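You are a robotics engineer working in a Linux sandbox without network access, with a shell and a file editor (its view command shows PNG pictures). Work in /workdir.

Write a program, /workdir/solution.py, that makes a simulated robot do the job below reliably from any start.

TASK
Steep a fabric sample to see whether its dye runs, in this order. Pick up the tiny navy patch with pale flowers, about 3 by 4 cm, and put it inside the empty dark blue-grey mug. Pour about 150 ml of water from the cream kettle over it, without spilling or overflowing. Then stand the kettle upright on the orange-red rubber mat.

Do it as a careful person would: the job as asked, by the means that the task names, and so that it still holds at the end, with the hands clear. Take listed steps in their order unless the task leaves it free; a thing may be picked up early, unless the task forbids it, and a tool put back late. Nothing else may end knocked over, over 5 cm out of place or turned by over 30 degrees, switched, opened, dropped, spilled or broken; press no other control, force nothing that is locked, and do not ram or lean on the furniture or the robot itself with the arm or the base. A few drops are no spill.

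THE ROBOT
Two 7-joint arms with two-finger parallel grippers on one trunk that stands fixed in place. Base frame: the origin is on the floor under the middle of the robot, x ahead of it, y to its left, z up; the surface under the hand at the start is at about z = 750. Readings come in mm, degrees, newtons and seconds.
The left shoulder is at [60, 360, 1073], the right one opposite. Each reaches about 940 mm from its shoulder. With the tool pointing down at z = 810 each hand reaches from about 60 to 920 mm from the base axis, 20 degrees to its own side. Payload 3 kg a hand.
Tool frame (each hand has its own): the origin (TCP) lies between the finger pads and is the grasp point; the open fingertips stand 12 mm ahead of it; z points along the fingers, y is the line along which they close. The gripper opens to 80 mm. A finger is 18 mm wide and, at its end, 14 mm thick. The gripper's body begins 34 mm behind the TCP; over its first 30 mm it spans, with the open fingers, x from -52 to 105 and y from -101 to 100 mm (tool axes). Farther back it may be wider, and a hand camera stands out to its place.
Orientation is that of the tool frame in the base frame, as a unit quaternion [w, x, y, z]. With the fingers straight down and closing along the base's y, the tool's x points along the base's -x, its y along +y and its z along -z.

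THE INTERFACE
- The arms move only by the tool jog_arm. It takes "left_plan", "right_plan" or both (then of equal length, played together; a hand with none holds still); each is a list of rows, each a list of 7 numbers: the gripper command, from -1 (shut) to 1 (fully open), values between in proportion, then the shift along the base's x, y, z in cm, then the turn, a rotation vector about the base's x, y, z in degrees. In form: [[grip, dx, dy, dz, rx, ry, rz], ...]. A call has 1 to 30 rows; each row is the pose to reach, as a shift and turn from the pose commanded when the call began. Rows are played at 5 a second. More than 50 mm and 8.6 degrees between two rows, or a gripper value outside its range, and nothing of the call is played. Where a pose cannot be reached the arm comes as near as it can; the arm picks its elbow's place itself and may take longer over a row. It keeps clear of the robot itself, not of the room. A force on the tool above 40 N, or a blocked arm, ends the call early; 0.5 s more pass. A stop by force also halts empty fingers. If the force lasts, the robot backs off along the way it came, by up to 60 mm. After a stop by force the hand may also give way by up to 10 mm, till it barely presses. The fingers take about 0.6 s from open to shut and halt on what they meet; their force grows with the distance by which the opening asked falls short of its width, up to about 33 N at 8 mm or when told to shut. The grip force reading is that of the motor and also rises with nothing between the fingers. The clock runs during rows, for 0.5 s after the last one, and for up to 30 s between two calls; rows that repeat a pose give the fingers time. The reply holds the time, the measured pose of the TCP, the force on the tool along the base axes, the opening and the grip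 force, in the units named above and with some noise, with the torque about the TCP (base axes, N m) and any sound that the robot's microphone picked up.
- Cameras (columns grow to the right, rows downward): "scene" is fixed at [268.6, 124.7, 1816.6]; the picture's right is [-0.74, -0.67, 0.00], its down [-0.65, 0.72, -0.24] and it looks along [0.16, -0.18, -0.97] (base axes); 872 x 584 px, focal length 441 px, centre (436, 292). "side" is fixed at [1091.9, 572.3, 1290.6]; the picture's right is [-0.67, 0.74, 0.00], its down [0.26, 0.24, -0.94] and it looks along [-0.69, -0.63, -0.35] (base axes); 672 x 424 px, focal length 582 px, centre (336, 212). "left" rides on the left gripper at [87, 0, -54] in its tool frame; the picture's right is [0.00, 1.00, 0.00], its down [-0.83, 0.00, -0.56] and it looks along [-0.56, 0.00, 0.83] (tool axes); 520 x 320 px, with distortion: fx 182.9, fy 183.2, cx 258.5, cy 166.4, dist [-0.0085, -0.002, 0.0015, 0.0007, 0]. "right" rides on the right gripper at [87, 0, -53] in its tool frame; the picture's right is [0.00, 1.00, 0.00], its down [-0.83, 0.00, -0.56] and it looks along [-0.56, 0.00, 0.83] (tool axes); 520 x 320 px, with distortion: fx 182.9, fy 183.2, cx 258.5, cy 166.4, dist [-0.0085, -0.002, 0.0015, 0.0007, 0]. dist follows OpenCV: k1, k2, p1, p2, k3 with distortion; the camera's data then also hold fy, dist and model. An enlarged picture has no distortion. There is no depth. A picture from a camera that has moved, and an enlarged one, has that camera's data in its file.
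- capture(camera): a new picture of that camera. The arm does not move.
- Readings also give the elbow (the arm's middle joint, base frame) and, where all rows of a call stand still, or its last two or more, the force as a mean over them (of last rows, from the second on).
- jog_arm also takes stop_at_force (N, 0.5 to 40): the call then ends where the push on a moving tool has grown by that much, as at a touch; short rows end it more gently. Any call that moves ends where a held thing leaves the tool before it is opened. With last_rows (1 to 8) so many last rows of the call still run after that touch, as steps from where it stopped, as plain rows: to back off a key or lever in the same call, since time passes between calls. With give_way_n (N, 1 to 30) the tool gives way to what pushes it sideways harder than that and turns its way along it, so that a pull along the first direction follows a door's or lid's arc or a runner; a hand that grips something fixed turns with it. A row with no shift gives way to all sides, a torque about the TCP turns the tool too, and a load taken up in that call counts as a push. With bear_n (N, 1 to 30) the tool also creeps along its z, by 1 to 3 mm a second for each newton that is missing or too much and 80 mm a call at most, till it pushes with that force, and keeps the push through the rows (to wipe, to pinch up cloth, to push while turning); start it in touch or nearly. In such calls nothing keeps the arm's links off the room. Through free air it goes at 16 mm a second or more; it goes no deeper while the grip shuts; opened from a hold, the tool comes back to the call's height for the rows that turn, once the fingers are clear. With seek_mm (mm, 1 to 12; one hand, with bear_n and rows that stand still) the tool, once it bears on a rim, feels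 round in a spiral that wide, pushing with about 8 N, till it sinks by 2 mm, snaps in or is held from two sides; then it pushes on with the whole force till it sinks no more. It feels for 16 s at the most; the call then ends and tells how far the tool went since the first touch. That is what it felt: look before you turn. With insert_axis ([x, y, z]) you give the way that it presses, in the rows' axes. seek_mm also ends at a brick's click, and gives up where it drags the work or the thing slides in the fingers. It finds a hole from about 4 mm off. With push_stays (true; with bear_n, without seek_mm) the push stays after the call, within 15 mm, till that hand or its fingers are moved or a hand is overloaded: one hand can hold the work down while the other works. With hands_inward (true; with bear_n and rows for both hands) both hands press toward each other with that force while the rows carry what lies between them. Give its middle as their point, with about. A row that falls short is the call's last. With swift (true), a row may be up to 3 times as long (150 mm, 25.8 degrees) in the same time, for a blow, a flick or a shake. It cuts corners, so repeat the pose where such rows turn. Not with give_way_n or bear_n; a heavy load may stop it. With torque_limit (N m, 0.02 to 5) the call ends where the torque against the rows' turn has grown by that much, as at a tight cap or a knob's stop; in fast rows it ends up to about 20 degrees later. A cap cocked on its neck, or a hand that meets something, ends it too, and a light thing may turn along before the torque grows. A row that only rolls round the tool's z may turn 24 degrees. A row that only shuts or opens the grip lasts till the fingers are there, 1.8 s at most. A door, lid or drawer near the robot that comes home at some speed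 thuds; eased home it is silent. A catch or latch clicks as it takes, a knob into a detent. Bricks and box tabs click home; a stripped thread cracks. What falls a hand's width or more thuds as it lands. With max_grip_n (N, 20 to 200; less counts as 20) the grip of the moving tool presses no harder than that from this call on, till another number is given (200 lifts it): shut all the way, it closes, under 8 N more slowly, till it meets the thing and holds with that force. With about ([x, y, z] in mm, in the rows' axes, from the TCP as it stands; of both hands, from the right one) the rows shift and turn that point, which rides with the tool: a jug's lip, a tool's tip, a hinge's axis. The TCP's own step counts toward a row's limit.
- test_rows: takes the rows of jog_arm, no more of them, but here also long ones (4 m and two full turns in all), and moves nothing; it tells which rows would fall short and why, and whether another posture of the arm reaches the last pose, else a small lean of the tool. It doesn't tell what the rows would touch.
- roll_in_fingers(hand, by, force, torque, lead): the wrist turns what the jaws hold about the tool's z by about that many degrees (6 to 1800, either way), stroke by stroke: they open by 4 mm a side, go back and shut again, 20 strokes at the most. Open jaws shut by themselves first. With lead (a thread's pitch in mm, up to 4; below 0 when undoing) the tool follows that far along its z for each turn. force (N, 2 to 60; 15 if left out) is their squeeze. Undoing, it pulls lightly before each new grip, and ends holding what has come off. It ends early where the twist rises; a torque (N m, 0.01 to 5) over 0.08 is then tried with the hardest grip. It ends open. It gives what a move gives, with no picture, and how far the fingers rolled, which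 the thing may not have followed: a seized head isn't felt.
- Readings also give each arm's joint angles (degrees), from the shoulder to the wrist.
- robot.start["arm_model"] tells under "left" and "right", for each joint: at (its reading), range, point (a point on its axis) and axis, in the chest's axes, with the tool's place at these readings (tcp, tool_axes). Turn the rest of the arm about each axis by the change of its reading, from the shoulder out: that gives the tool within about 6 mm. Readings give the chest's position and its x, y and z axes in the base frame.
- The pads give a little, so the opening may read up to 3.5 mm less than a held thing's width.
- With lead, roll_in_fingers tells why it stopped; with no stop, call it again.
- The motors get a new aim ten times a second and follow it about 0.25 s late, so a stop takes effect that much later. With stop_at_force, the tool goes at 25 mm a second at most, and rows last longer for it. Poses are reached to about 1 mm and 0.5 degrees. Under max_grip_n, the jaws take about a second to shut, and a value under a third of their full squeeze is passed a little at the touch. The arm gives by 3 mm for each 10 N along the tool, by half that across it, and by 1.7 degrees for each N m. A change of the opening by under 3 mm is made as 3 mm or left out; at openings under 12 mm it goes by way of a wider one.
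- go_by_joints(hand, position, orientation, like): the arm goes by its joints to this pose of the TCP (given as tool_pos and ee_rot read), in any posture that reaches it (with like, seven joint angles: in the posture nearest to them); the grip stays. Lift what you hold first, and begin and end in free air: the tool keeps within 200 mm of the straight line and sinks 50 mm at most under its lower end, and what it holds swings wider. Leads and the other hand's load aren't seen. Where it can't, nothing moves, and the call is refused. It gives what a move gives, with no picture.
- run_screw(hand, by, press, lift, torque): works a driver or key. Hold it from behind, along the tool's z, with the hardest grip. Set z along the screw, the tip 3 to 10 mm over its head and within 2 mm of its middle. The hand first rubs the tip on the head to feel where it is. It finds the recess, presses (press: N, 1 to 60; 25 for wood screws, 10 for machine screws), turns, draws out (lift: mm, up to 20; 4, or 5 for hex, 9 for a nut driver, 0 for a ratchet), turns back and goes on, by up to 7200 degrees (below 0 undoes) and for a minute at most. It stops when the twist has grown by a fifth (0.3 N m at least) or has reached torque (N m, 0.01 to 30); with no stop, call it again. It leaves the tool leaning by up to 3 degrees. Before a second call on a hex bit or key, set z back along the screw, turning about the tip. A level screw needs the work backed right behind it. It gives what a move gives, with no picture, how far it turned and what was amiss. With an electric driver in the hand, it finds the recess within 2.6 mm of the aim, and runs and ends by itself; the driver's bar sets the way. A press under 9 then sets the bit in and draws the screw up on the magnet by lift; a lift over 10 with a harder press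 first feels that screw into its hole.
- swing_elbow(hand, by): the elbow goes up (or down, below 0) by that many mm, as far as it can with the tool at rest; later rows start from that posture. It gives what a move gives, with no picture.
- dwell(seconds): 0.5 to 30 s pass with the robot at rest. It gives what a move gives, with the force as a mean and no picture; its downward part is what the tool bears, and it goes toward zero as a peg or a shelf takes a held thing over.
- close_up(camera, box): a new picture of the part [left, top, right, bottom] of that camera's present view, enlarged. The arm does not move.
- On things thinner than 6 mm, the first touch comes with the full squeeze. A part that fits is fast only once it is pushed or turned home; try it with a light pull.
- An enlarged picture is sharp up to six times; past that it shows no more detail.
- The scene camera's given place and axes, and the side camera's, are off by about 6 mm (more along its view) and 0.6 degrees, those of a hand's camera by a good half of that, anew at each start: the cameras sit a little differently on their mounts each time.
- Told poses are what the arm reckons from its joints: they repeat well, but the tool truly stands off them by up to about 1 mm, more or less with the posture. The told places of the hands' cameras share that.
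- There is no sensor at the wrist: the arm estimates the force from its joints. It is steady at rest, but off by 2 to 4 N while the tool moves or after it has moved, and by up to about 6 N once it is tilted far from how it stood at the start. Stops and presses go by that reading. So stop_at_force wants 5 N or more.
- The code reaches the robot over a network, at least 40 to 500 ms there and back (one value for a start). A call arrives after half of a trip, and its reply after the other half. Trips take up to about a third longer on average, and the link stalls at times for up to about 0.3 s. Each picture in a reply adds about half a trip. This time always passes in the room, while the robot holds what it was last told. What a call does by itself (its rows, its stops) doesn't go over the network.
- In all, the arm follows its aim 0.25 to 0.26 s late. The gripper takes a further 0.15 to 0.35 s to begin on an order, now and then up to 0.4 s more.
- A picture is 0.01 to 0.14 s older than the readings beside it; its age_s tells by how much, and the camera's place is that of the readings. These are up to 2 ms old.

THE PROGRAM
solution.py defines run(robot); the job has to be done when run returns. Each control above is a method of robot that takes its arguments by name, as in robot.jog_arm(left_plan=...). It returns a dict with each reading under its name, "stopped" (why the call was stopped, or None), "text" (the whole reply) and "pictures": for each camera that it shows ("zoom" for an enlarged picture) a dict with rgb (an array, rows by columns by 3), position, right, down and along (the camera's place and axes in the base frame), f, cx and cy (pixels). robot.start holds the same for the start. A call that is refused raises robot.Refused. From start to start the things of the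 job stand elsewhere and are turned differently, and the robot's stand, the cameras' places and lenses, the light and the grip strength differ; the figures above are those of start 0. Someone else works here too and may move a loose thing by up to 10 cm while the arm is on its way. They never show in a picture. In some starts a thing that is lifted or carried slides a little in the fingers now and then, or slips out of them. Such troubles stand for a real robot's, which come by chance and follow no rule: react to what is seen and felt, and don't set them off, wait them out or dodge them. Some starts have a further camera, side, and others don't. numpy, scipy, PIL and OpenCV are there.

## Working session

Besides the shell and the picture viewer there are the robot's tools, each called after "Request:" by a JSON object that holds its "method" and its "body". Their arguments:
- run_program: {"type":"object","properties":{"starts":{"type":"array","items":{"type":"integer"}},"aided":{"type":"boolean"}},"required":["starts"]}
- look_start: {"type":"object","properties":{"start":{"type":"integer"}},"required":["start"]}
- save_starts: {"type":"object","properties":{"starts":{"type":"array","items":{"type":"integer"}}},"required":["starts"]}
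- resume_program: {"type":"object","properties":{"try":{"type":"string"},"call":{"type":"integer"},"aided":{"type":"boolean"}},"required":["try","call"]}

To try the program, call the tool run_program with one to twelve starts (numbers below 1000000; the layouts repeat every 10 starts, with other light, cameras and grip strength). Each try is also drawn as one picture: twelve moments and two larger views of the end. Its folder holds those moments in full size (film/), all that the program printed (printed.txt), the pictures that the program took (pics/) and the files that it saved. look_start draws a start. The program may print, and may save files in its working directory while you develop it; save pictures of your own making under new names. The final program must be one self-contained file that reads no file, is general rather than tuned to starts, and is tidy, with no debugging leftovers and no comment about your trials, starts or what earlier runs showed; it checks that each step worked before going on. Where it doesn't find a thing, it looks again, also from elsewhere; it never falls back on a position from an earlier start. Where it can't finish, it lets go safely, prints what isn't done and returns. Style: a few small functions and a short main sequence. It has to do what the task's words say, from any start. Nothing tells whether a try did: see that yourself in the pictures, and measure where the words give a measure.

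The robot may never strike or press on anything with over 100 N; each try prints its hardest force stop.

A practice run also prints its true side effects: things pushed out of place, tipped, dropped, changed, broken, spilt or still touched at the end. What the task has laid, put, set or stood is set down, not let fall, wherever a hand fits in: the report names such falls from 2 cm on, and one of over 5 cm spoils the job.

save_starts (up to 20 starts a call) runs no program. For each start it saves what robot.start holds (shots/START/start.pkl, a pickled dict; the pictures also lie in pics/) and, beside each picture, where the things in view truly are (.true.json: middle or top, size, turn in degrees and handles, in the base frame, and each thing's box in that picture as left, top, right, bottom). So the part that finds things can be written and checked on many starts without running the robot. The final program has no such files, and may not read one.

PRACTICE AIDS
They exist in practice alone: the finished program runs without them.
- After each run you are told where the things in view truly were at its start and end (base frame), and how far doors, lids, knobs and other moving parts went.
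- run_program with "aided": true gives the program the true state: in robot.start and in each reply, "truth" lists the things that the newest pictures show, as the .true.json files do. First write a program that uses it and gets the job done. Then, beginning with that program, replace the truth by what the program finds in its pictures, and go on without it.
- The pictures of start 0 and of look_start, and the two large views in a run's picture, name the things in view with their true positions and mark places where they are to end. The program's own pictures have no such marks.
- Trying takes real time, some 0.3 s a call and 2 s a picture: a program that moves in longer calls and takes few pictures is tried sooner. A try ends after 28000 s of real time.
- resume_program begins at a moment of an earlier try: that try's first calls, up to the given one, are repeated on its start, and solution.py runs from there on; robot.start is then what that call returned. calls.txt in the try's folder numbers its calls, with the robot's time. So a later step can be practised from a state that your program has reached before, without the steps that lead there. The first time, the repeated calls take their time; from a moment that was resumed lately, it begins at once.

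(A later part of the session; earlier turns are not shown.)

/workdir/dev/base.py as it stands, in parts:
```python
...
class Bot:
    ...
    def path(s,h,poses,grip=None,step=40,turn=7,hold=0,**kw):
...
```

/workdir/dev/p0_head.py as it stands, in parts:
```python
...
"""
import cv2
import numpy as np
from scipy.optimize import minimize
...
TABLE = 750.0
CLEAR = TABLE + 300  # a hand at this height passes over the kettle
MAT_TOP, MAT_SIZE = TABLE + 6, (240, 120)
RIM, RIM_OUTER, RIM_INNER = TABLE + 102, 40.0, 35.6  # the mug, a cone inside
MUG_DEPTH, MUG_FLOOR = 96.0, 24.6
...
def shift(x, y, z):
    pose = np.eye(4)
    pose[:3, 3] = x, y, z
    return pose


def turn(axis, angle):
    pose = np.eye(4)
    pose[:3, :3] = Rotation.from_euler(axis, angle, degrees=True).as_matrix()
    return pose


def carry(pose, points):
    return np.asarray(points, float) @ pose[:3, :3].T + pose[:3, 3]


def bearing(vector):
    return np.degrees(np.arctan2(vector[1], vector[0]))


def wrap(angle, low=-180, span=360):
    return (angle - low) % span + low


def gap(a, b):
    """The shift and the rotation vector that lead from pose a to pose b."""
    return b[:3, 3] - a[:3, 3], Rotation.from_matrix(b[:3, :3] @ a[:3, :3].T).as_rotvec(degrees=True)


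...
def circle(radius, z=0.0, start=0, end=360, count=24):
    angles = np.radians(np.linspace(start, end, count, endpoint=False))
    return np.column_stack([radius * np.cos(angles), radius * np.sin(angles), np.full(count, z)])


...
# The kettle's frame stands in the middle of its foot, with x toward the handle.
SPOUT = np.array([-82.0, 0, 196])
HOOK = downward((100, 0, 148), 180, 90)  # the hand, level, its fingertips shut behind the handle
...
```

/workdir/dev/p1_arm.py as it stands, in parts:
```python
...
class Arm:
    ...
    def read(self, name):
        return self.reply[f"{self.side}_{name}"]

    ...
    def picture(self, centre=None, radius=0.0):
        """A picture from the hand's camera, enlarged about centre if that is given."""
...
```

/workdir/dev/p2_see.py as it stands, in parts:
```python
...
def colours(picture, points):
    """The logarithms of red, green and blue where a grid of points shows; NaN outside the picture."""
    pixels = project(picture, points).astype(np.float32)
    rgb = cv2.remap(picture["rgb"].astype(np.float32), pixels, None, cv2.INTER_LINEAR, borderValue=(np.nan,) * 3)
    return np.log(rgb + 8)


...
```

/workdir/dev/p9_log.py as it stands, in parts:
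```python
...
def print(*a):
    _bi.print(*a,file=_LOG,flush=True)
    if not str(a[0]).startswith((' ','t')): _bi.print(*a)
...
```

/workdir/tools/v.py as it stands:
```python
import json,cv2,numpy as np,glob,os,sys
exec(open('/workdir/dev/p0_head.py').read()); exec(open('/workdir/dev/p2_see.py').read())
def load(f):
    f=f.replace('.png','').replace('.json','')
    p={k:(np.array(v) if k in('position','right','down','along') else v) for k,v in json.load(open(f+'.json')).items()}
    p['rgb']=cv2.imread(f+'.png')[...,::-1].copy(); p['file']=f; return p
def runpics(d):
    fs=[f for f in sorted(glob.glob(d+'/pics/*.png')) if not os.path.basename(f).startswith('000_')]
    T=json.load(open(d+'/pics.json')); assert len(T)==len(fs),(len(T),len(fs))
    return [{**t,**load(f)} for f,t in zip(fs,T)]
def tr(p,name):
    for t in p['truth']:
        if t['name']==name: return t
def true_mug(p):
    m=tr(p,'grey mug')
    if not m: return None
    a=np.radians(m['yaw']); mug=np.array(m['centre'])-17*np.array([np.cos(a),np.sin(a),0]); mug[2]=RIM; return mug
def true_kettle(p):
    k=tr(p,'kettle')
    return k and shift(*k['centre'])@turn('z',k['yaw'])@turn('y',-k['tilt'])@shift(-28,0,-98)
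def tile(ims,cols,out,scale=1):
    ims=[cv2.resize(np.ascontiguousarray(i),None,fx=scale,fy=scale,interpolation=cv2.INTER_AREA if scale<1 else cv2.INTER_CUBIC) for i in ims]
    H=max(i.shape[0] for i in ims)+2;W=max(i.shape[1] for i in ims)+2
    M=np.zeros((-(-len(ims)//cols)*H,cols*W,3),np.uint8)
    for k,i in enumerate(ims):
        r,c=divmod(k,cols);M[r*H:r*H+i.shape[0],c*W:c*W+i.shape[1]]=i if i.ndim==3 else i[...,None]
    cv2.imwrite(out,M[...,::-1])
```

View /workdir/view/a.png

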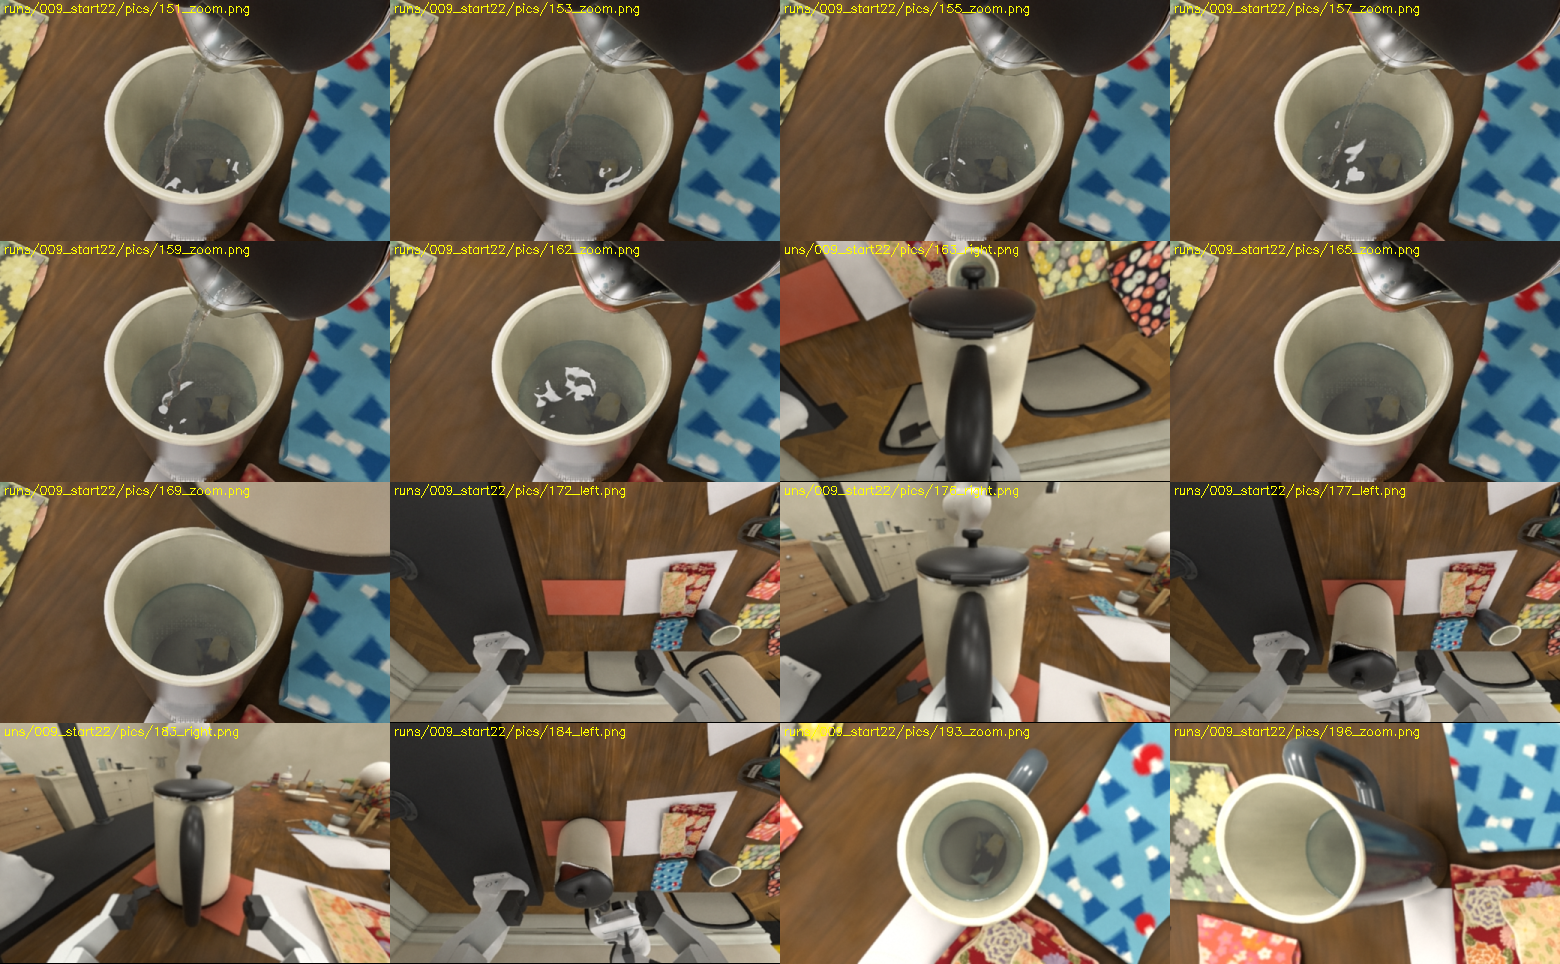

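```bash
cd /workdir && cat >> tools/v.py <<'EOF'
def shots(cams=('scene',)):
    out=[]
    for d in sorted(glob.glob('/workdir/shots/*'),key=lambda s:int(s.split('/')[-1])):
        for c in cams:
            f=d+f'/pics/000_{c}.png'
            if os.path.exists(f):
                p=load(f); t=json.load(open(f.replace('.png','.true.json'))); p['truth']=t if isinstance(t,list) else t.get('things',t); p['start']=int(d.split('/')[-1]); p['cam']=c; out.append(p)
    return out
def grid(c,hx,hy,z,mm=1):
    X,Y=np.meshgrid(np.arange(-hx,hx+.01,mm)+c[0],np.arange(-hy,hy+.01,mm)+c[1],indexing='ij'); return np.dstack([X,Y,np.full_like(X,z)])
def show(L,gain=1): return np.clip(np.nan_to_num(np.exp(L)-8)*gain,0,255).astype(np.uint8)
EOF
cat > /tmp/t.py <<'EOF'
exec(open('/workdir/tools/v.py').read())
S=shots()
print(str(S[0]['truth'])[:300])
ims=[]
for p in S:
    ims.append(show(colours(p,grid((575,25),375,525,TABLE,2)))[::-1,::-1])
    print(p['start'],p['position'].round(),round(p['f']),p['rgb'].shape[:2],end=' | ')
tile(ims,5,'view/a.png',.6)
EOF
python /tmp/t.py
```

```text
[{'name': 'navy floral patch', 'centre': [520.0, -230.0, 753.0], 'corners': [[530.0, -249.0, 752.0], [532.0, -214.0, 754.0], [508.0, -211.0, 753.0], [510.0, -248.0, 751.0]], 'top_z': 756.0, 'own_corners': [[530.0, -249.0, 752.0], [510.0, -248.0, 751.0], [507.0, -233.0, 754.0], [527.0, -248.0, 753.0]
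0 [ 269.  125. 1817.] 441 (584, 872) | 1 [ 517.   80. 1835.] 670 (584, 872) | 2 [ 328.   68. 2181.] 725 (584, 872) | 3 [ 428.  226. 1859.] 518 (584, 872) | 4 [ 338.  139. 1862.] 550 (584, 872) | 5 [ 390.  199. 1880.] 461 (584, 872) | 6 [ 327.  139. 1818.] 481 (584, 872) | 7 [ 510.   -9. 1833.] 622 (584, 872) | 8 [ 552. -172. 1866.] 614 (584, 872) | 9 [ 399.  233. 1874.] 450 (584, 872) | 10 [ 535.  160. 1834.] 649 (584, 872) | 11 [ 412.  108. 1828.] 615 (584, 872) | 12 [ 554.   96. 2187.] 668 (584, 872) | 13 [ 527.  -60. 1876.] 458 (584, 872) | 14 [ 278.   51. 1849.] 519 (584, 872) | 15 [ 569.  166. 1877.] 622 (584, 872) | 16 [ 264.  128. 1824.] 499 (584, 872) | 17 [ 224.   12. 1806.] 542 (584, 872) | 18 [ 267.   73. 1843.] 443 (584, 872) | 19 [ 696.  172. 2204.] 802 (584, 872) | 
```

View /workdir/view/a.png

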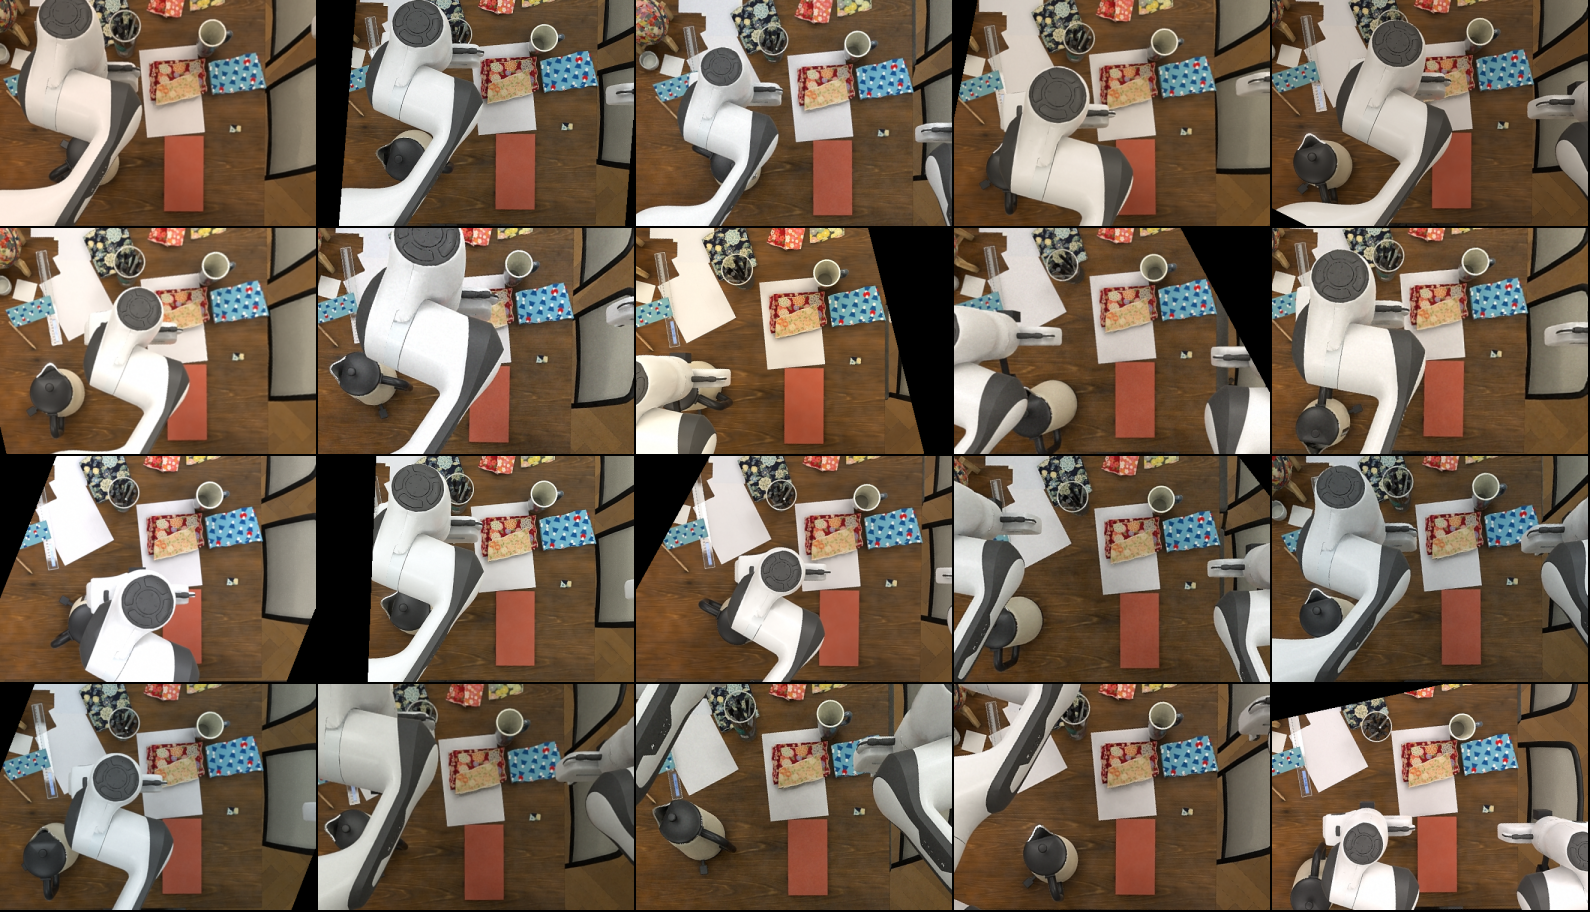

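```bash
cd /workdir && cat > dev/p2_see.py <<'EOF'


# ---------------------------------------------------------------- pictures

def project(picture, points):
    offset = np.asarray(points, float) - picture["position"]
    depth = np.maximum(offset @ picture["along"], 1)
    x, y = offset @ picture["right"] / depth, offset @ picture["down"] / depth
    k1, k2, p1, p2, k3 = picture.get("dist", (0,) * 5)
    r = np.minimum(x * x + y * y, 4)
    radial = 1 + r * (k1 + r * (k2 + r * k3))
    x, y = x * radial + 2 * p1 * x * y + p2 * (r + 2 * x * x), y * radial + p1 * (r + 2 * y * y) + 2 * p2 * x * y
    return np.stack([picture["cx"] + picture["f"] * x, picture["cy"] + picture.get("fy", picture["f"]) * y], -1)


def colours(picture, points):
    """The logarithms of red, green and blue where a grid of points shows; NaN outside the picture."""
    pixels = project(picture, points).astype(np.float32)
    rgb = cv2.remap(picture["rgb"].astype(np.float32), pixels, None, cv2.INTER_LINEAR, borderValue=(np.nan,) * 3)
    return np.log(rgb + 8)


def top_view(picture, z, step):
    """A grid of points over the table at the height z, and their colours."""
    x, y = np.meshgrid(np.arange(*WORK_X, step), np.arange(*WORK_Y, step))
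    points = np.dstack([x, y, np.full(x.shape, z)])
    return points, colours(picture, points)


def evidence(*margins):
    """From -1 to 1: how well all the margins are kept. 0 where nothing is seen."""
    return np.nan_to_num(np.clip(np.min(margins, axis=0), -1, 1)).astype(np.float32)


def band(inner, outer, step):
    """A filter that takes the mean over a ring."""
    axis = np.arange(-(outer // step) - 1, outer // step + 2) * step
    radius = np.hypot(*np.meshgrid(axis, axis))
    weights = np.clip(np.minimum(radius - inner, outer - radius) / step + 0.5, 0, 1)
    return weights / weights.sum()


def peaks(points, scores, count):
    """The points at the highest separate maxima of a map of scores."""
    tops = np.argwhere(scores >= cv2.dilate(scores, np.ones((25, 25))))
    return [points[row, column] for row, column in tops[np.argsort(-scores[tuple(tops.T)])[:count]]]


def refine(score, pose, steps):
    """Shifts and turns a pose in its own axes, in those of the six ways that have a step, to its best score."""
    ways = np.diag(steps)[np.nonzero(steps)]

    def moved(amounts):
        change = amounts @ ways
        return pose @ shift(*change[:3]) @ turn("xyz", change[3:])
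    simplex = np.vstack([np.zeros(len(ways)), np.eye(len(ways))])
    best = minimize(lambda amounts: -score(moved(amounts)), simplex[0], method="Nelder-Mead",
                    options=dict(initial_simplex=simplex, xatol=0.03, fatol=0.01))
    return -best.fun, moved(best.x)


def best_of(fits, least):
    score, pose = max(fits, key=lambda fit: fit[0], default=(-np.inf, None))
    NOTE.append(sorted([round(float(f[0]),2) for f in fits])[::-1][:3])
    return pose if score >= least else None
NOTE=[]

def onto_height(picture, pose, z):
    """Slides a pose along the line of sight to the height z."""
    sight = pose[:3, 3] - picture["position"]
    return shift(*sight * (z - pose[2, 3]) / sight[2]) @ pose


# ---------------------------------------------------------------- the things

def find_patch(picture):
    """A small thing, partly navy and partly pale, on a plain ground. Its x is its long side."""
    points, seen = top_view(picture, TABLE + 4, 1)
    coded = (np.nan_to_num(seen) * 45).astype(np.uint8)
    odd = np.linalg.norm(seen - cv2.medianBlur(coded, 81) / 45, axis=-1) > 0.55
    odd = cv2.morphologyEx(odd.astype(np.uint8), cv2.MORPH_CLOSE, np.ones((5, 5)))
    odd = cv2.morphologyEx(odd, cv2.MORPH_OPEN, np.ones((5, 5)))
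    fits = []
    for outline in cv2.findContours(odd, cv2.RETR_EXTERNAL, cv2.CHAIN_APPROX_NONE)[0]:
        (column, row), sides, angle = cv2.minAreaRect(outline)
        if not (8 < min(sides) < 42 and 18 < max(sides) < 55):
            continue
        inside = cv2.drawContours(np.zeros_like(odd), [outline], 0, 1, -1)
        around = cv2.dilate(inside, np.ones((31, 31))) > cv2.dilate(inside, np.ones((7, 7)))
        red, green, blue = seen[inside > 0].T
        navy = np.mean((blue > red - 0.05) & (green < np.log(75)) & (blue - green < 0.7))
        pale = np.mean((green > np.log(110)) & (red - green < 0.3))
        plain = np.mean(np.linalg.norm(seen[around] - np.nanmedian(seen[around], axis=0), axis=-1) < 0.45)
        pose = shift(*points[0, 0] + [column, row, 0]) @ turn("z", angle + 90 * (sides[1] > sides[0]))
        fits.append((min(navy / 0.08, pale / 0.15, 1) * plain, pose))
    return best_of(fits, 0.6)


def fit_rim(picture, guess):
    """The score and the pose of a pale ring as large as the mug's rim, near a guess."""
    rings = np.array([circle(r, count=90) for r in (RIM_INNER - 1.2, RIM_INNER + 1.2, RIM_OUTER - 1.2, RIM_OUTER + 1.2)])

    def score(pose):
        wall, inner, outer, beyond = colours(picture, carry(pose, rings)).mean(-1)
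        return np.nansum(np.tanh(4 * (inner - wall)) + np.tanh(2 * (outer - beyond))) / 180
    return refine(score, guess, [2, 2, 6, 0, 0, 0])


def find_mug(picture):
    """A pale ring at the height of the mug's rim, with an even, pale wall inside."""
    points, seen = top_view(picture, RIM, 1.5)
    light = np.nan_to_num(seen.mean(-1), nan=np.log(100))
    rim, wall, beyond = (cv2.filter2D(light, -1, band(r - 2, r + 2, 1.5)) for r in (38, 31, 45))
    fits = [fit_rim(picture, shift(*point)) for point in peaks(points, np.minimum(rim - wall, (rim - beyond) / 2), 3)]
    mug = best_of([fit for fit in fits if abs(fit[1][2, 3] - RIM) < 0.06 * (picture["position"][2] - RIM)], 0.3)
    return None if mug is None else onto_height(picture, mug, RIM)


def find_mat(picture):
    """An orange-red rectangle of the mat's size, of which the kettle may hide a part."""
    points, seen = top_view(picture, MAT_TOP, 2)
    red, green, blue = cv2.GaussianBlur(seen, (5, 5), 0).transpose(2, 0, 1)
    orange = evidence((red - green - 0.55) / 0.08, (0.32 - abs(green - blue - 0.05)) / 0.08, (green - np.log(45)) / 0.2) > 0
    orange = cv2.morphologyEx(orange.astype(np.uint8), cv2.MORPH_OPEN, np.ones((7, 7)))
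    count, labels = cv2.connectedComponents(orange)
    pieces = sorted((points[labels == label][:, :2] for label in range(1, count)), key=len)[-5:]
    fits = []
    for group in combinations_with_replacement(pieces, 2):
        both = np.unique(np.vstack(group), axis=0)
        middle, sides, angle = cv2.minAreaRect(both.astype(np.float32))
        if np.allclose(sorted(sides, reverse=True), MAT_SIZE, atol=18):
            pose = shift(*middle, MAT_TOP) @ turn("z", angle + 90 * (sides[1] > sides[0]))
            fits.append((4 * len(both) / np.prod(MAT_SIZE), pose))
    return best_of(fits, 0.15)


def kettle_scorer(picture):
    """A function that tells how well the kettle's black and cream parts fit the picture in a given pose."""
    seen = np.log(cv2.GaussianBlur(picture["rgb"].astype(np.float32), (3, 3), 0) + 8)
    light, warm = seen.mean(-1), seen[..., 0] - seen[..., 2]
    black = evidence((0.4 - abs(warm)) / 0.12, (np.log(115) - light) / 0.25)
    cream = evidence((0.6 - warm) / 0.12, (light - np.log(75)) / 0.25)

    def score(pose):
        eye = carry(np.linalg.inv(pose), picture["position"])
        parts = BASE + BODY + HANDLE + LID if eye[0] > 0 else HANDLE + BASE + BODY + LID
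        drawn = np.zeros(picture["rgb"].shape, np.uint8)
        for colour, corners in parts:
            hull = cv2.convexHull((16 * project(picture, carry(pose, corners))).clip(-1e5, 1e5).astype(np.int32))
            cv2.fillConvexPoly(drawn, hull, colour, cv2.LINE_AA, 4)
        total = np.vdot(drawn[..., 0], black) + np.vdot(drawn[..., 1], cream)
        return total / max(1, drawn.sum())
    return score


def find_kettle(picture):
    """A black disc at the height of the lid, about which the whole kettle fits."""
    points, seen = top_view(picture, TABLE + 203, 3)
    black = evidence((0.4 - abs(seen[..., 0] - seen[..., 2])) / 0.12, (np.log(115) - seen.mean(-1)) / 0.25)
    discs = cv2.filter2D(black, -1, band(0, 56, 3)) - cv2.filter2D(black, -1, band(66, 85, 3))
    score = kettle_scorer(picture)
    guesses = [max((shift(x, y, TABLE) @ turn("z", yaw) for yaw in range(0, 360, 8)), key=score)
               for x, y, _ in peaks(points, discs, 2)]
    return best_of([refine(score, guess, [4, 4, 0, 0, 0, 4]) for guess in guesses], 0.5)


def wall_tint(picture, rim):
    """How blue the mug's far wall is, for each half millimetre below the rim."""
    far = bearing(rim[:3, 3] - picture["position"])
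    wall = [circle(np.interp(z, [0, MUG_DEPTH], [RIM_INNER, MUG_FLOOR]), -z, far - 50, far + 50, 60)
            for z in np.arange(0, MUG_DEPTH, 0.5)]
    seen = colours(picture, carry(rim, wall))
    return np.median(seen[..., 2] - seen[..., 0], axis=1)


def water_in(tint):
    """The ml below the line where the wall has turned bluer; none if there is no such line."""
    step = np.convolve(tint, np.r_[np.ones(8), 0, 0, -np.ones(8)] / 8, "valid")
    line = 8 + np.argmax(step[8:])
    height = MUG_DEPTH - (line + 8.5) / 2
    radius = np.interp(height, [0, MUG_DEPTH], [MUG_FLOOR, RIM_INNER])
    print('   step',round(float(step[line]),3),'h',height)
    return (step[line] > 0.04) * np.pi * height * (radius ** 2 + radius * MUG_FLOOR + MUG_FLOOR ** 2) / 3000
EOF
python - <<'EOF'
s=open('/workdir/dev/p0_head.py').read()
s=s.replace('import cv2\n','from itertools import combinations_with_replacement, pairwise\n\nimport cv2\n')
s=s.replace('MAT_TOP, MAT_SIZE','WORK_X, WORK_Y = (170, 980), (-520, 620)  # the part of the table that the arms reach\nMAT_TOP, MAT_SIZE',1)
s=s.replace('''SPOUT = np''','''# It is drawn from convex parts, black ones into the first channel and cream ones into the second.
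BLACK, CREAM = (255, 0, 0), (0, 255, 0)
BASE = [(BLACK, np.vstack([circle(78, 0), circle(78, 17)]))]
BODY = [(CREAM, np.vstack([circle(76, 17), circle(60, 192)]))]
LID = [(BLACK, np.vstack([circle(60, 197), circle(60, 201), circle(35, 208)])),
       (BLACK, np.vstack([circle(12, 222), circle(10, 229), circle(5, 208)]) - [18, 0, 0])]
BALL = np.vstack([circle(11.5 * np.cos(a), 11.5 * np.sin(a), count=10) for a in np.radians([-70, -35, 0, 35, 70])])
HANDLE = [(BLACK, np.vstack([BALL + a, BALL + b])) for a, b in pairwise(
    [(66, 0, 184), (98, 0, 184), (115, 0, 176), (122, 0, 158), (122, 0, 72), (115, 0, 55), (98, 0, 47), (78, 0, 47)])]
SPOUT = np''')
open('/workdir/dev/p0_head.py','w').write(s)
EOF
cat >> tools/v.py <<'EOF'
def true_of(p,what):
    if what=='kettle': return true_kettle(p)
    if what=='mug':
        m=true_mug(p); return None if m is None else shift(*m)
    if what=='mat':
        m=tr(p,'iron rest') or tr(p,'silicone iron rest'); return m and shift(*(m.get('top') or m['centre'])[:2],MAT_TOP)@turn('z',m['yaw']+90)
    t=tr(p,'navy floral patch')
    if not t: return None
    (x,y),(w,h),a=cv2.minAreaRect(np.array(t['corners'],np.float32)[:,:2].copy()); return shift(x,y,t['centre'][2])@turn('z',a+90*(h>w))
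def err(p,what):
    import time; t0=time.time(); f=globals()['find_'+what](p); dt=time.time()-t0; t=true_of(p,what); n=NOTE[-1]
    if f is None: return f"{what[:3]} {'MISS' if t is not None else '-'} {n}"
    if t is None: return f"{what[:3]} EXTRA{f[:2,3].round()} {n}"
    a=bearing(f[:,0])-bearing(t[:,0]); a=wrap(a) if what=='kettle' else 0 if what=='mug' else wrap(a,-90,180)
    e=(f-t)[:2,3]
    return f"{what[:3]} {'BAD' if np.hypot(*e)>30 else ''}{e[0]:.0f},{e[1]:.0f},{a:.0f} {n}"
EOF
cat > /tmp/t.py <<'EOF'
exec(open('/workdir/tools/v.py').read())
import time
for p in shots():
    t0=time.time()
    print(p['start'],' | '.join(err(p,w) for w in('patch','mug','mat','kettle')),round(time.time()-t0,1))
EOF
python /tmp/t.py 2>&1 | tail -30
```

```text
0 pat MISS [0.2, 0.17, 0.04] | mug 2,-4,0 [0.89, 0.19, 0.15] | mat 2,-2,0 [1.1] | ket BAD375,52,-103 [0.75, 0.32] 5.0
1 pat 10,3,3 [1.0, 0.48, 0.17] | mug 12,-1,0 [0.98, 0.21, 0.15] | mat 9,5,0 [1.1] | ket BAD377,-32,17 [0.78, 0.63] 3.8
2 pat -13,7,-3 [1.0, 0.25, 0.0] | mug -14,7,0 [0.94, 0.17, 0.15] | mat -13,7,0 [1.07] | ket BAD271,30,-20 [0.53, 0.18] 5.0
3 pat -7,8,2 [0.66, 0.62, 0.02] | mug -8,10,0 [0.93, 0.18, 0.14] | mat -8,4,1 [0.78] | ket MISS [0.13, -0.19] 4.0
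4 pat 12,11,-1 [1.0, 0.76, 0.0] | mug 15,9,0 [0.97, 0.15, 0.12] | mat 13,13,0 [0.93] | ket BAD335,-215,-174 [0.88, 0.78] 3.9
5 pat MISS [0.47, 0.0, 0.0] | mug 2,-9,0 [0.82, 0.2, 0.13] | mat 0,-11,0 [0.76] | ket 2,-9,1 [0.8, -0.08] 3.9
6 pat -7,-15,3 [1.0, 0.56, 0.13] | mug -1,-19,0 [0.94, 0.25, 0.14] | mat -8,-9,-1 [0.83] | ket 2,-1,-1 [0.83, 0.57] 3.7
7 pat -11,-0,2 [1.0, 0.0, 0.0] | mug -10,-2,0 [0.96, 0.19, 0.16] | mat -10,0,0 [0.48, 0.46] | ket BAD2,149,-147 [0.59, 0.5] 4.1
8 pat 10,7,3 [1.0, 0.07, 0.02] | mug 10,6,0 [0.92, 0.17, 0.13] | mat 10,7,0 [1.11] | ket BAD235,271,-106 [0.75, 0.28] 3.7
9 pat 12,-14,2 [0.78, 0.08, 0.0] | mug 15,-18,0 [0.92, 0.26, 0.18] | mat 12,-10,-1 [1.1] | ket 12,-5,173 [0.81, -0.12] 3.8
10 pat 13,8,3 [1.0, 0.24, 0.12] | mug 10,7,0 [0.91, 0.18, 0.1] | mat 14,6,1 [0.57] | ket BAD-219,-72,-37 [0.78, 0.51] 4.6
11 pat 5,6,3 [1.0, 0.39, 0.09] | mug 1,3,0 [0.97, 0.18, 0.11] | mat 6,6,0 [1.05] | ket 8,6,-178 [0.53, -0.01] 3.9
12 pat 8,-20,1 [1.0, 0.22, 0.05] | mug 10,-20,0 [0.95, 0.18, 0.12] | mat 8,-15,-1 [1.07] | ket BAD159,-141,-153 [0.55, -0.08] 3.7
13 pat -1,-7,-2 [1.0, 0.57, 0.02] | mug -2,-7,0 [0.96, 0.17, 0.15] | mat 0,-7,0 [1.07] | ket BAD184,-862,102 [0.88, 0.79] 3.7
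14 pat 13,-20,2 [1.0, 0.96, 0.9] | mug 12,-16,0 [0.96, 0.25, 0.19] | mat 10,-18,0 [1.05] | ket BAD361,-72,-166 [0.79, 0.73] 3.6
15 pat 9,7,3 [1.0, 0.78, 0.34] | mug 7,5,0 [0.93, 0.19, 0.19] | mat 7,5,0 [0.89] | ket 11,5,0 [0.8, 0.79] 3.8
16 pat -13,8,2 [1.0, 0.96, 0.9] | mug -14,9,0 [0.94, 0.2, 0.16] | mat -14,8,1 [1.08] | ket BAD321,-894,24 [0.85, 0.46] 3.7
17 pat 5,-14,2 [1.0, 0.88, 0.53] | mug 7,-10,0 [0.98, 0.2, 0.13] | mat 2,-11,0 [1.09] | ket 5,-2,-1 [0.88, 0.11] 3.5
18 pat 5,4,3 [1.0, 0.06, 0.02] | mug 7,2,0 [0.96, 0.19, 0.17] | mat 4,7,-1 [1.11] | ket 10,9,-0 [0.88, 0.73] 3.6
19 pat 17,11,3 [1.0, 0.29, 0.24] | mug 16,11,0 [0.95, 0.19, 0.13] | mat 14,12,0 [1.1] | ket BAD164,-135,127 [0.52, 0.5] 3.4
```

```bash
cd /workdir && cat > /tmp/t.py <<'EOF'
exec(open('/workdir/tools/v.py').read())
S=shots(); ims=[]
ALL=[]
_b=best_of
def best_of(fits,least): ALL.append(fits); return _b(fits,least)
for k in (0,3,4,5,9,14,15,16,17):
    p=S[k]; find_patch(p); t=true_of(p,'patch')
    fs=sorted(ALL[-1],key=lambda f:-f[0])[:3]
    print(k,[(round(s,2),f[:2,3].round().tolist()) for s,f in fs])
    for c in [t[:2,3]]+[f[:2,3] for s,f in fs]: ims.append(show(colours(p,grid(c,50,50,754,1))))
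    ims+= [ims[-1]*0]*(-len(ims)%4)
tile(ims,12,'view/a.png',1.2)
for r in ('008_start21','009_start20','009_start22'):
    for i,p in enumerate(runpics('runs/'+r)):
        if p['cam']=='right' and p['along'][2]<-.9 and i<14 and p['position'][2]>1000: print(r[-2:],p['file'][-9:],round(p['position'][2]),' | '.join(err(p,w) for w in('patch','mug','mat','kettle')))
EOF
python /tmp/t.py 2>&1 | tail -50
```

```text
0 [(np.float64(0.2), [522.0, -232.0]), (np.float64(0.17), [699.0, -197.0]), (np.float64(0.04), [712.0, -232.0])]
3 [(np.float64(0.66), [512.0, -222.0]), (np.float64(0.62), [642.0, 492.0]), (np.float64(0.02), [635.0, 425.0])]
4 [(np.float64(1.0), [531.0, -219.0]), (np.float64(0.76), [672.0, 500.0]), (np.float64(0.0), [581.0, 471.0])]
5 [(np.float64(0.47), [521.0, -241.0]), (np.float64(0.0), [852.0, 613.0]), (np.float64(0.0), [889.0, 596.0])]
9 [(np.float64(0.78), [531.0, -194.0]), (np.float64(0.08), [677.0, 522.0]), (np.float64(0.0), [962.0, 474.0])]
14 [(np.float64(1.0), [532.0, -250.0]), (np.float64(0.96), [710.0, -212.0]), (np.float64(0.9), [692.0, -238.0])]
15 [(np.float64(1.0), [528.0, -224.0]), (np.float64(0.78), [662.0, 488.0]), (np.float64(0.34), [623.0, 241.0])]
16 [(np.float64(1.0), [506.0, -172.0]), (np.float64(0.96), [683.0, -134.0]), (np.float64(0.9), [697.0, -170.0])]
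17 [(np.float64(1.0), [524.0, -194.0]), (np.float64(0.88), [704.0, -154.0]), (np.float64(0.53), [955.0, 470.0])]
21 /039_zoom 1080 pat MISS [0.0, 0.0] | mug -1,-3,0 [0.87, 0.14, 0.11] | mat MISS [] | ket BAD261,-417,-121 [0.6, -0.23]
21 042_right 1200 pat MISS [0.04, 0.0, 0.0] | mug -2,-3,0 [0.7, 0.17, 0.16] | mat -2,-2,0 [1.04] | ket MISS [0.45, 0.42]
21 046_right 1270 pat MISS [0.55, 0.3, 0.0] | mug 0,-4,0 [0.59, 0.2, 0.1] | mat MISS [] | ket 1,4,1 [0.84, 0.26]
21 /049_zoom 1230 pat MISS [0.05, 0.0, 0.0] | mug MISS [0.18, 0.15, 0.11] | mat MISS [] | ket 1,3,1 [0.89, 0.07]
21 /065_zoom 1229 pat MISS [0.03, 0.0, 0.0] | mug MISS [0.2, 0.17, 0.16] | mat MISS [] | ket -2,2,0 [0.89, 0.04]
20 006_right 1200 pat 4,0,2 [1.0, 0.21, 0.0] | mug 5,-2,0 [0.89, 0.22, 0.18] | mat 2,1,0 [1.06] | ket MISS [0.01, -0.01]
20 009_right 1200 pat -0,0,2 [1.0, 0.97, 0.78] | mug 2,-1,0 [0.91, 0.3, 0.23] | mat 1,3,0 [1.09] | ket MISS [0.07, -0.03]
20 /014_zoom 1081 pat MISS [0.0, 0.0, 0.0] | mug 0,1,0 [0.88, 0.18, 0.11] | mat MISS [] | ket BAD315,-282,-39 [0.59, -0.33]
20 /017_zoom 1050 pat 2,0,2 [1.0, 0.0, 0.0] | mug MISS [0.16, 0.12, 0.11] | mat MISS [] | ket MISS [0.5, -0.62]
20 /046_zoom 1080 pat MISS [0.0, 0.0, 0.0] | mug 0,1,0 [0.86, 0.17, 0.17] | mat MISS [] | ket BAD314,-274,-27 [0.59, 0.08]
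20 051_right 1270 pat BAD-122,607,65 [0.74, 0.0, 0.0] | mug MISS [0.22, 0.15, 0.13] | mat -3,1,0 [1.07] | ket 3,-3,1 [0.9, 0.04]
20 /055_zoom 1230 pat MISS [0.17, 0.1, 0.0] | mug MISS [0.14, 0.13, 0.09] | mat -9,1,0 [0.81] | ket 3,-2,0 [0.92, 0.37]
22 006_right 1200 pat MISS [0.33, 0.01, 0.0] | mug 4,2,0 [0.62, 0.16, 0.08] | mat 3,4,0 [1.09] | ket MISS [-0.02, -0.11]
22 009_right 1201 pat MISS [0.51, 0.08, 0.0] | mug 3,2,0 [0.71, 0.22, 0.18] | mat 6,6,0 [1.1] | ket MISS [-0.06, -0.07]
22 /013_zoom 1080 pat MISS [0.0, 0.0] | mug 3,3,0 [0.85, 0.19, 0.17] | mat MISS [] | ket BAD333,-482,-103 [0.51, 0.47]
22 /018_zoom 1080 pat 4,6,2 [1.0, 0.0, 0.0] | mug MISS [0.15, 0.14] | mat MISS [] | ket BAD214,-299,-10 [0.63, 0.59]
22 /020_zoom 1080 pat 4,6,-3 [1.0, 0.0, 0.0] | mug MISS [0.07, 0.04, 0.03] | mat MISS [] | ket MISS [-0.9, -0.92]
22 /044_zoom 1080 pat MISS [0.0] | mug 3,3,0 [0.83, 0.18, 0.16] | mat MISS [] | ket BAD333,-482,106 [0.52, 0.51]
22 050_right 1080 pat MISS [0.0, 0.0, 0.0] | mug 3,2,0 [0.78, 0.19, 0.09] | mat MISS [] | ket MISS [0.05, -0.2]
22 /055_zoom 1080 pat MISS [0.0, 0.0, 0.0] | mug 3,2,0 [0.74, 0.11, 0.07] | mat MISS [] | ket MISS [0.2, -0.27]
22 /084_zoom 1230 pat MISS [0.0, 0.0, 0.0] | mug MISS [0.17, 0.12, 0.11] | mat MISS [] | ket -2,9,-0 [0.78, 0.34]
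```

View /workdir/view/a.png

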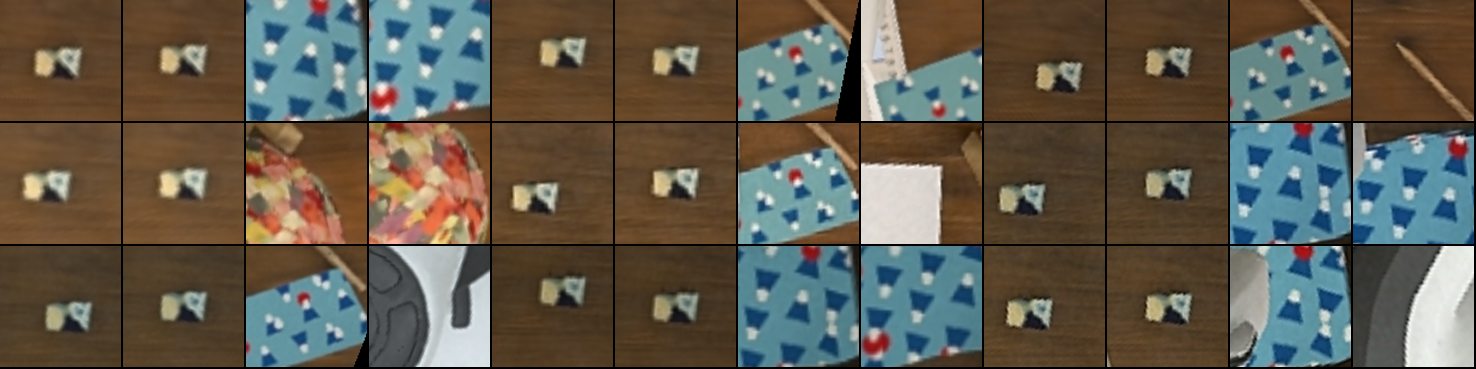

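```bash
cd /workdir && cat >> tools/v.py <<'EOF'
def overlay(p,pose,col=(0,255,0),im=None):
    im=cv2.resize(p['rgb'],None,fx=2,fy=2,interpolation=cv2.INTER_CUBIC) if im is None else im
    eye=carry(np.linalg.inv(pose),p['position']); d=np.zeros(im.shape,np.uint8)
    for c,pts in (BASE+BODY+HANDLE+LID if eye[0]>0 else HANDLE+BASE+BODY+LID):
        cv2.fillConvexPoly(d,cv2.convexHull((16*(2*project(p,carry(pose,pts))+.5)).clip(-1e5,1e5).astype(np.int32)),c,8,4)
    e=cv2.morphologyEx(d,cv2.MORPH_GRADIENT,np.ones((2,2))).max(-1)>0
    im[e]=col; return im
def pick(run,name): return [p for p in runpics('/workdir/runs/'+run) if name in p['file']][0]
def hand_of(p):
    h=shift(*p['hand'][0]); h[:3,:3]=Rotation.from_quat(np.roll(p['hand'][1],-1)).as_matrix(); return h
EOF
cat > /tmp/t.py <<'EOF'
exec(open('/workdir/tools/v.py').read())
ims=[]
for r,n in (('009_start22','084_z'),('009_start20','055_z')):
    p=pick(r,n); ims.append(overlay(p,find_kettle(p)))
P=[p for p in runpics('runs/009_start22') if p['cam']=='right' and p['hand'] and 'right' in p['file']]
for p in P[-8:]:
    t=true_kettle(p); h=hand_of(p)
    if t is None: print('none'); continue
    sc=kettle_scorer(p); s,f=refine(sc,t,[3,3,3,2,2,2]); s,f=refine(sc,f,[2,2,2,1,1,1])
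    print(p['file'][-10:],round(sc(t),2),round(s,2),'true in hand',np.round(gap(np.eye(4),HOOK@np.linalg.inv(h)@t),1).ravel(),'fit-true',np.round(gap(np.eye(4),np.linalg.inv(t)@f),1).ravel())
    if p in (P[-8],P[-6],P[-3],P[-4]) if False else p['file'] in [P[k]['file'] for k in(-8,-6,-3,-4)]: ims.append(overlay(p,f))
tile(ims,3,'view/a.png',.55)
EOF
python /tmp/t.py 2>&1 | tail -50
```

```text
/090_right 0.61 0.8 true in hand [-59.3  -0.8  -0.3  -0.3  -0.2   0.1] fit-true [ -7.3   1.4 -14.3   1.   -5.5  -0.9]
/094_right 0.68 0.87 true in hand [ 0.3 -0.8  0.  -0.1  0.   0.1] fit-true [ 0.8  2.2 -9.   1.4 -1.8 -0.5]
/096_right 0.64 0.86 true in hand [ 2.8  1.6 -2.2 -0.1 -1.  -0.8] fit-true [  8.   -3.  -11.1   0.3  -3.9   0.3]
/106_right 0.64 0.86 true in hand [ 3.4  0.5 -2.8  0.  -1.   0.1] fit-true [ 2.2 -2.  -7.9  0.3 -2.9 -0.2]
/111_right 0.68 0.92 true in hand [-12.1   0.2   9.4  -0.9   4.9  -0.5] fit-true [ 1.   3.1 -8.   2.1 -1.3  0.2]
/163_right 0.57 0.94 true in hand [-20.3  -2.7  15.5  -2.1   8.3  -0.4] fit-true [ 13.8  -1.8 -13.6   1.3  -5.8   0.5]
/176_right 0.64 0.88 true in hand [ 3.7  1.7 -1.7 -0.  -1.  -0.8] fit-true [-2.5 -7.8 -7.8 -0.9 -0.7  0.8]
/183_right 0.67 0.85 true in hand [-67.2   2.2  -0.3   0.   -0.   -0.9] fit-true [ -8.2  -6.2 -10.5  -0.6  -3.1   0.6]
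```

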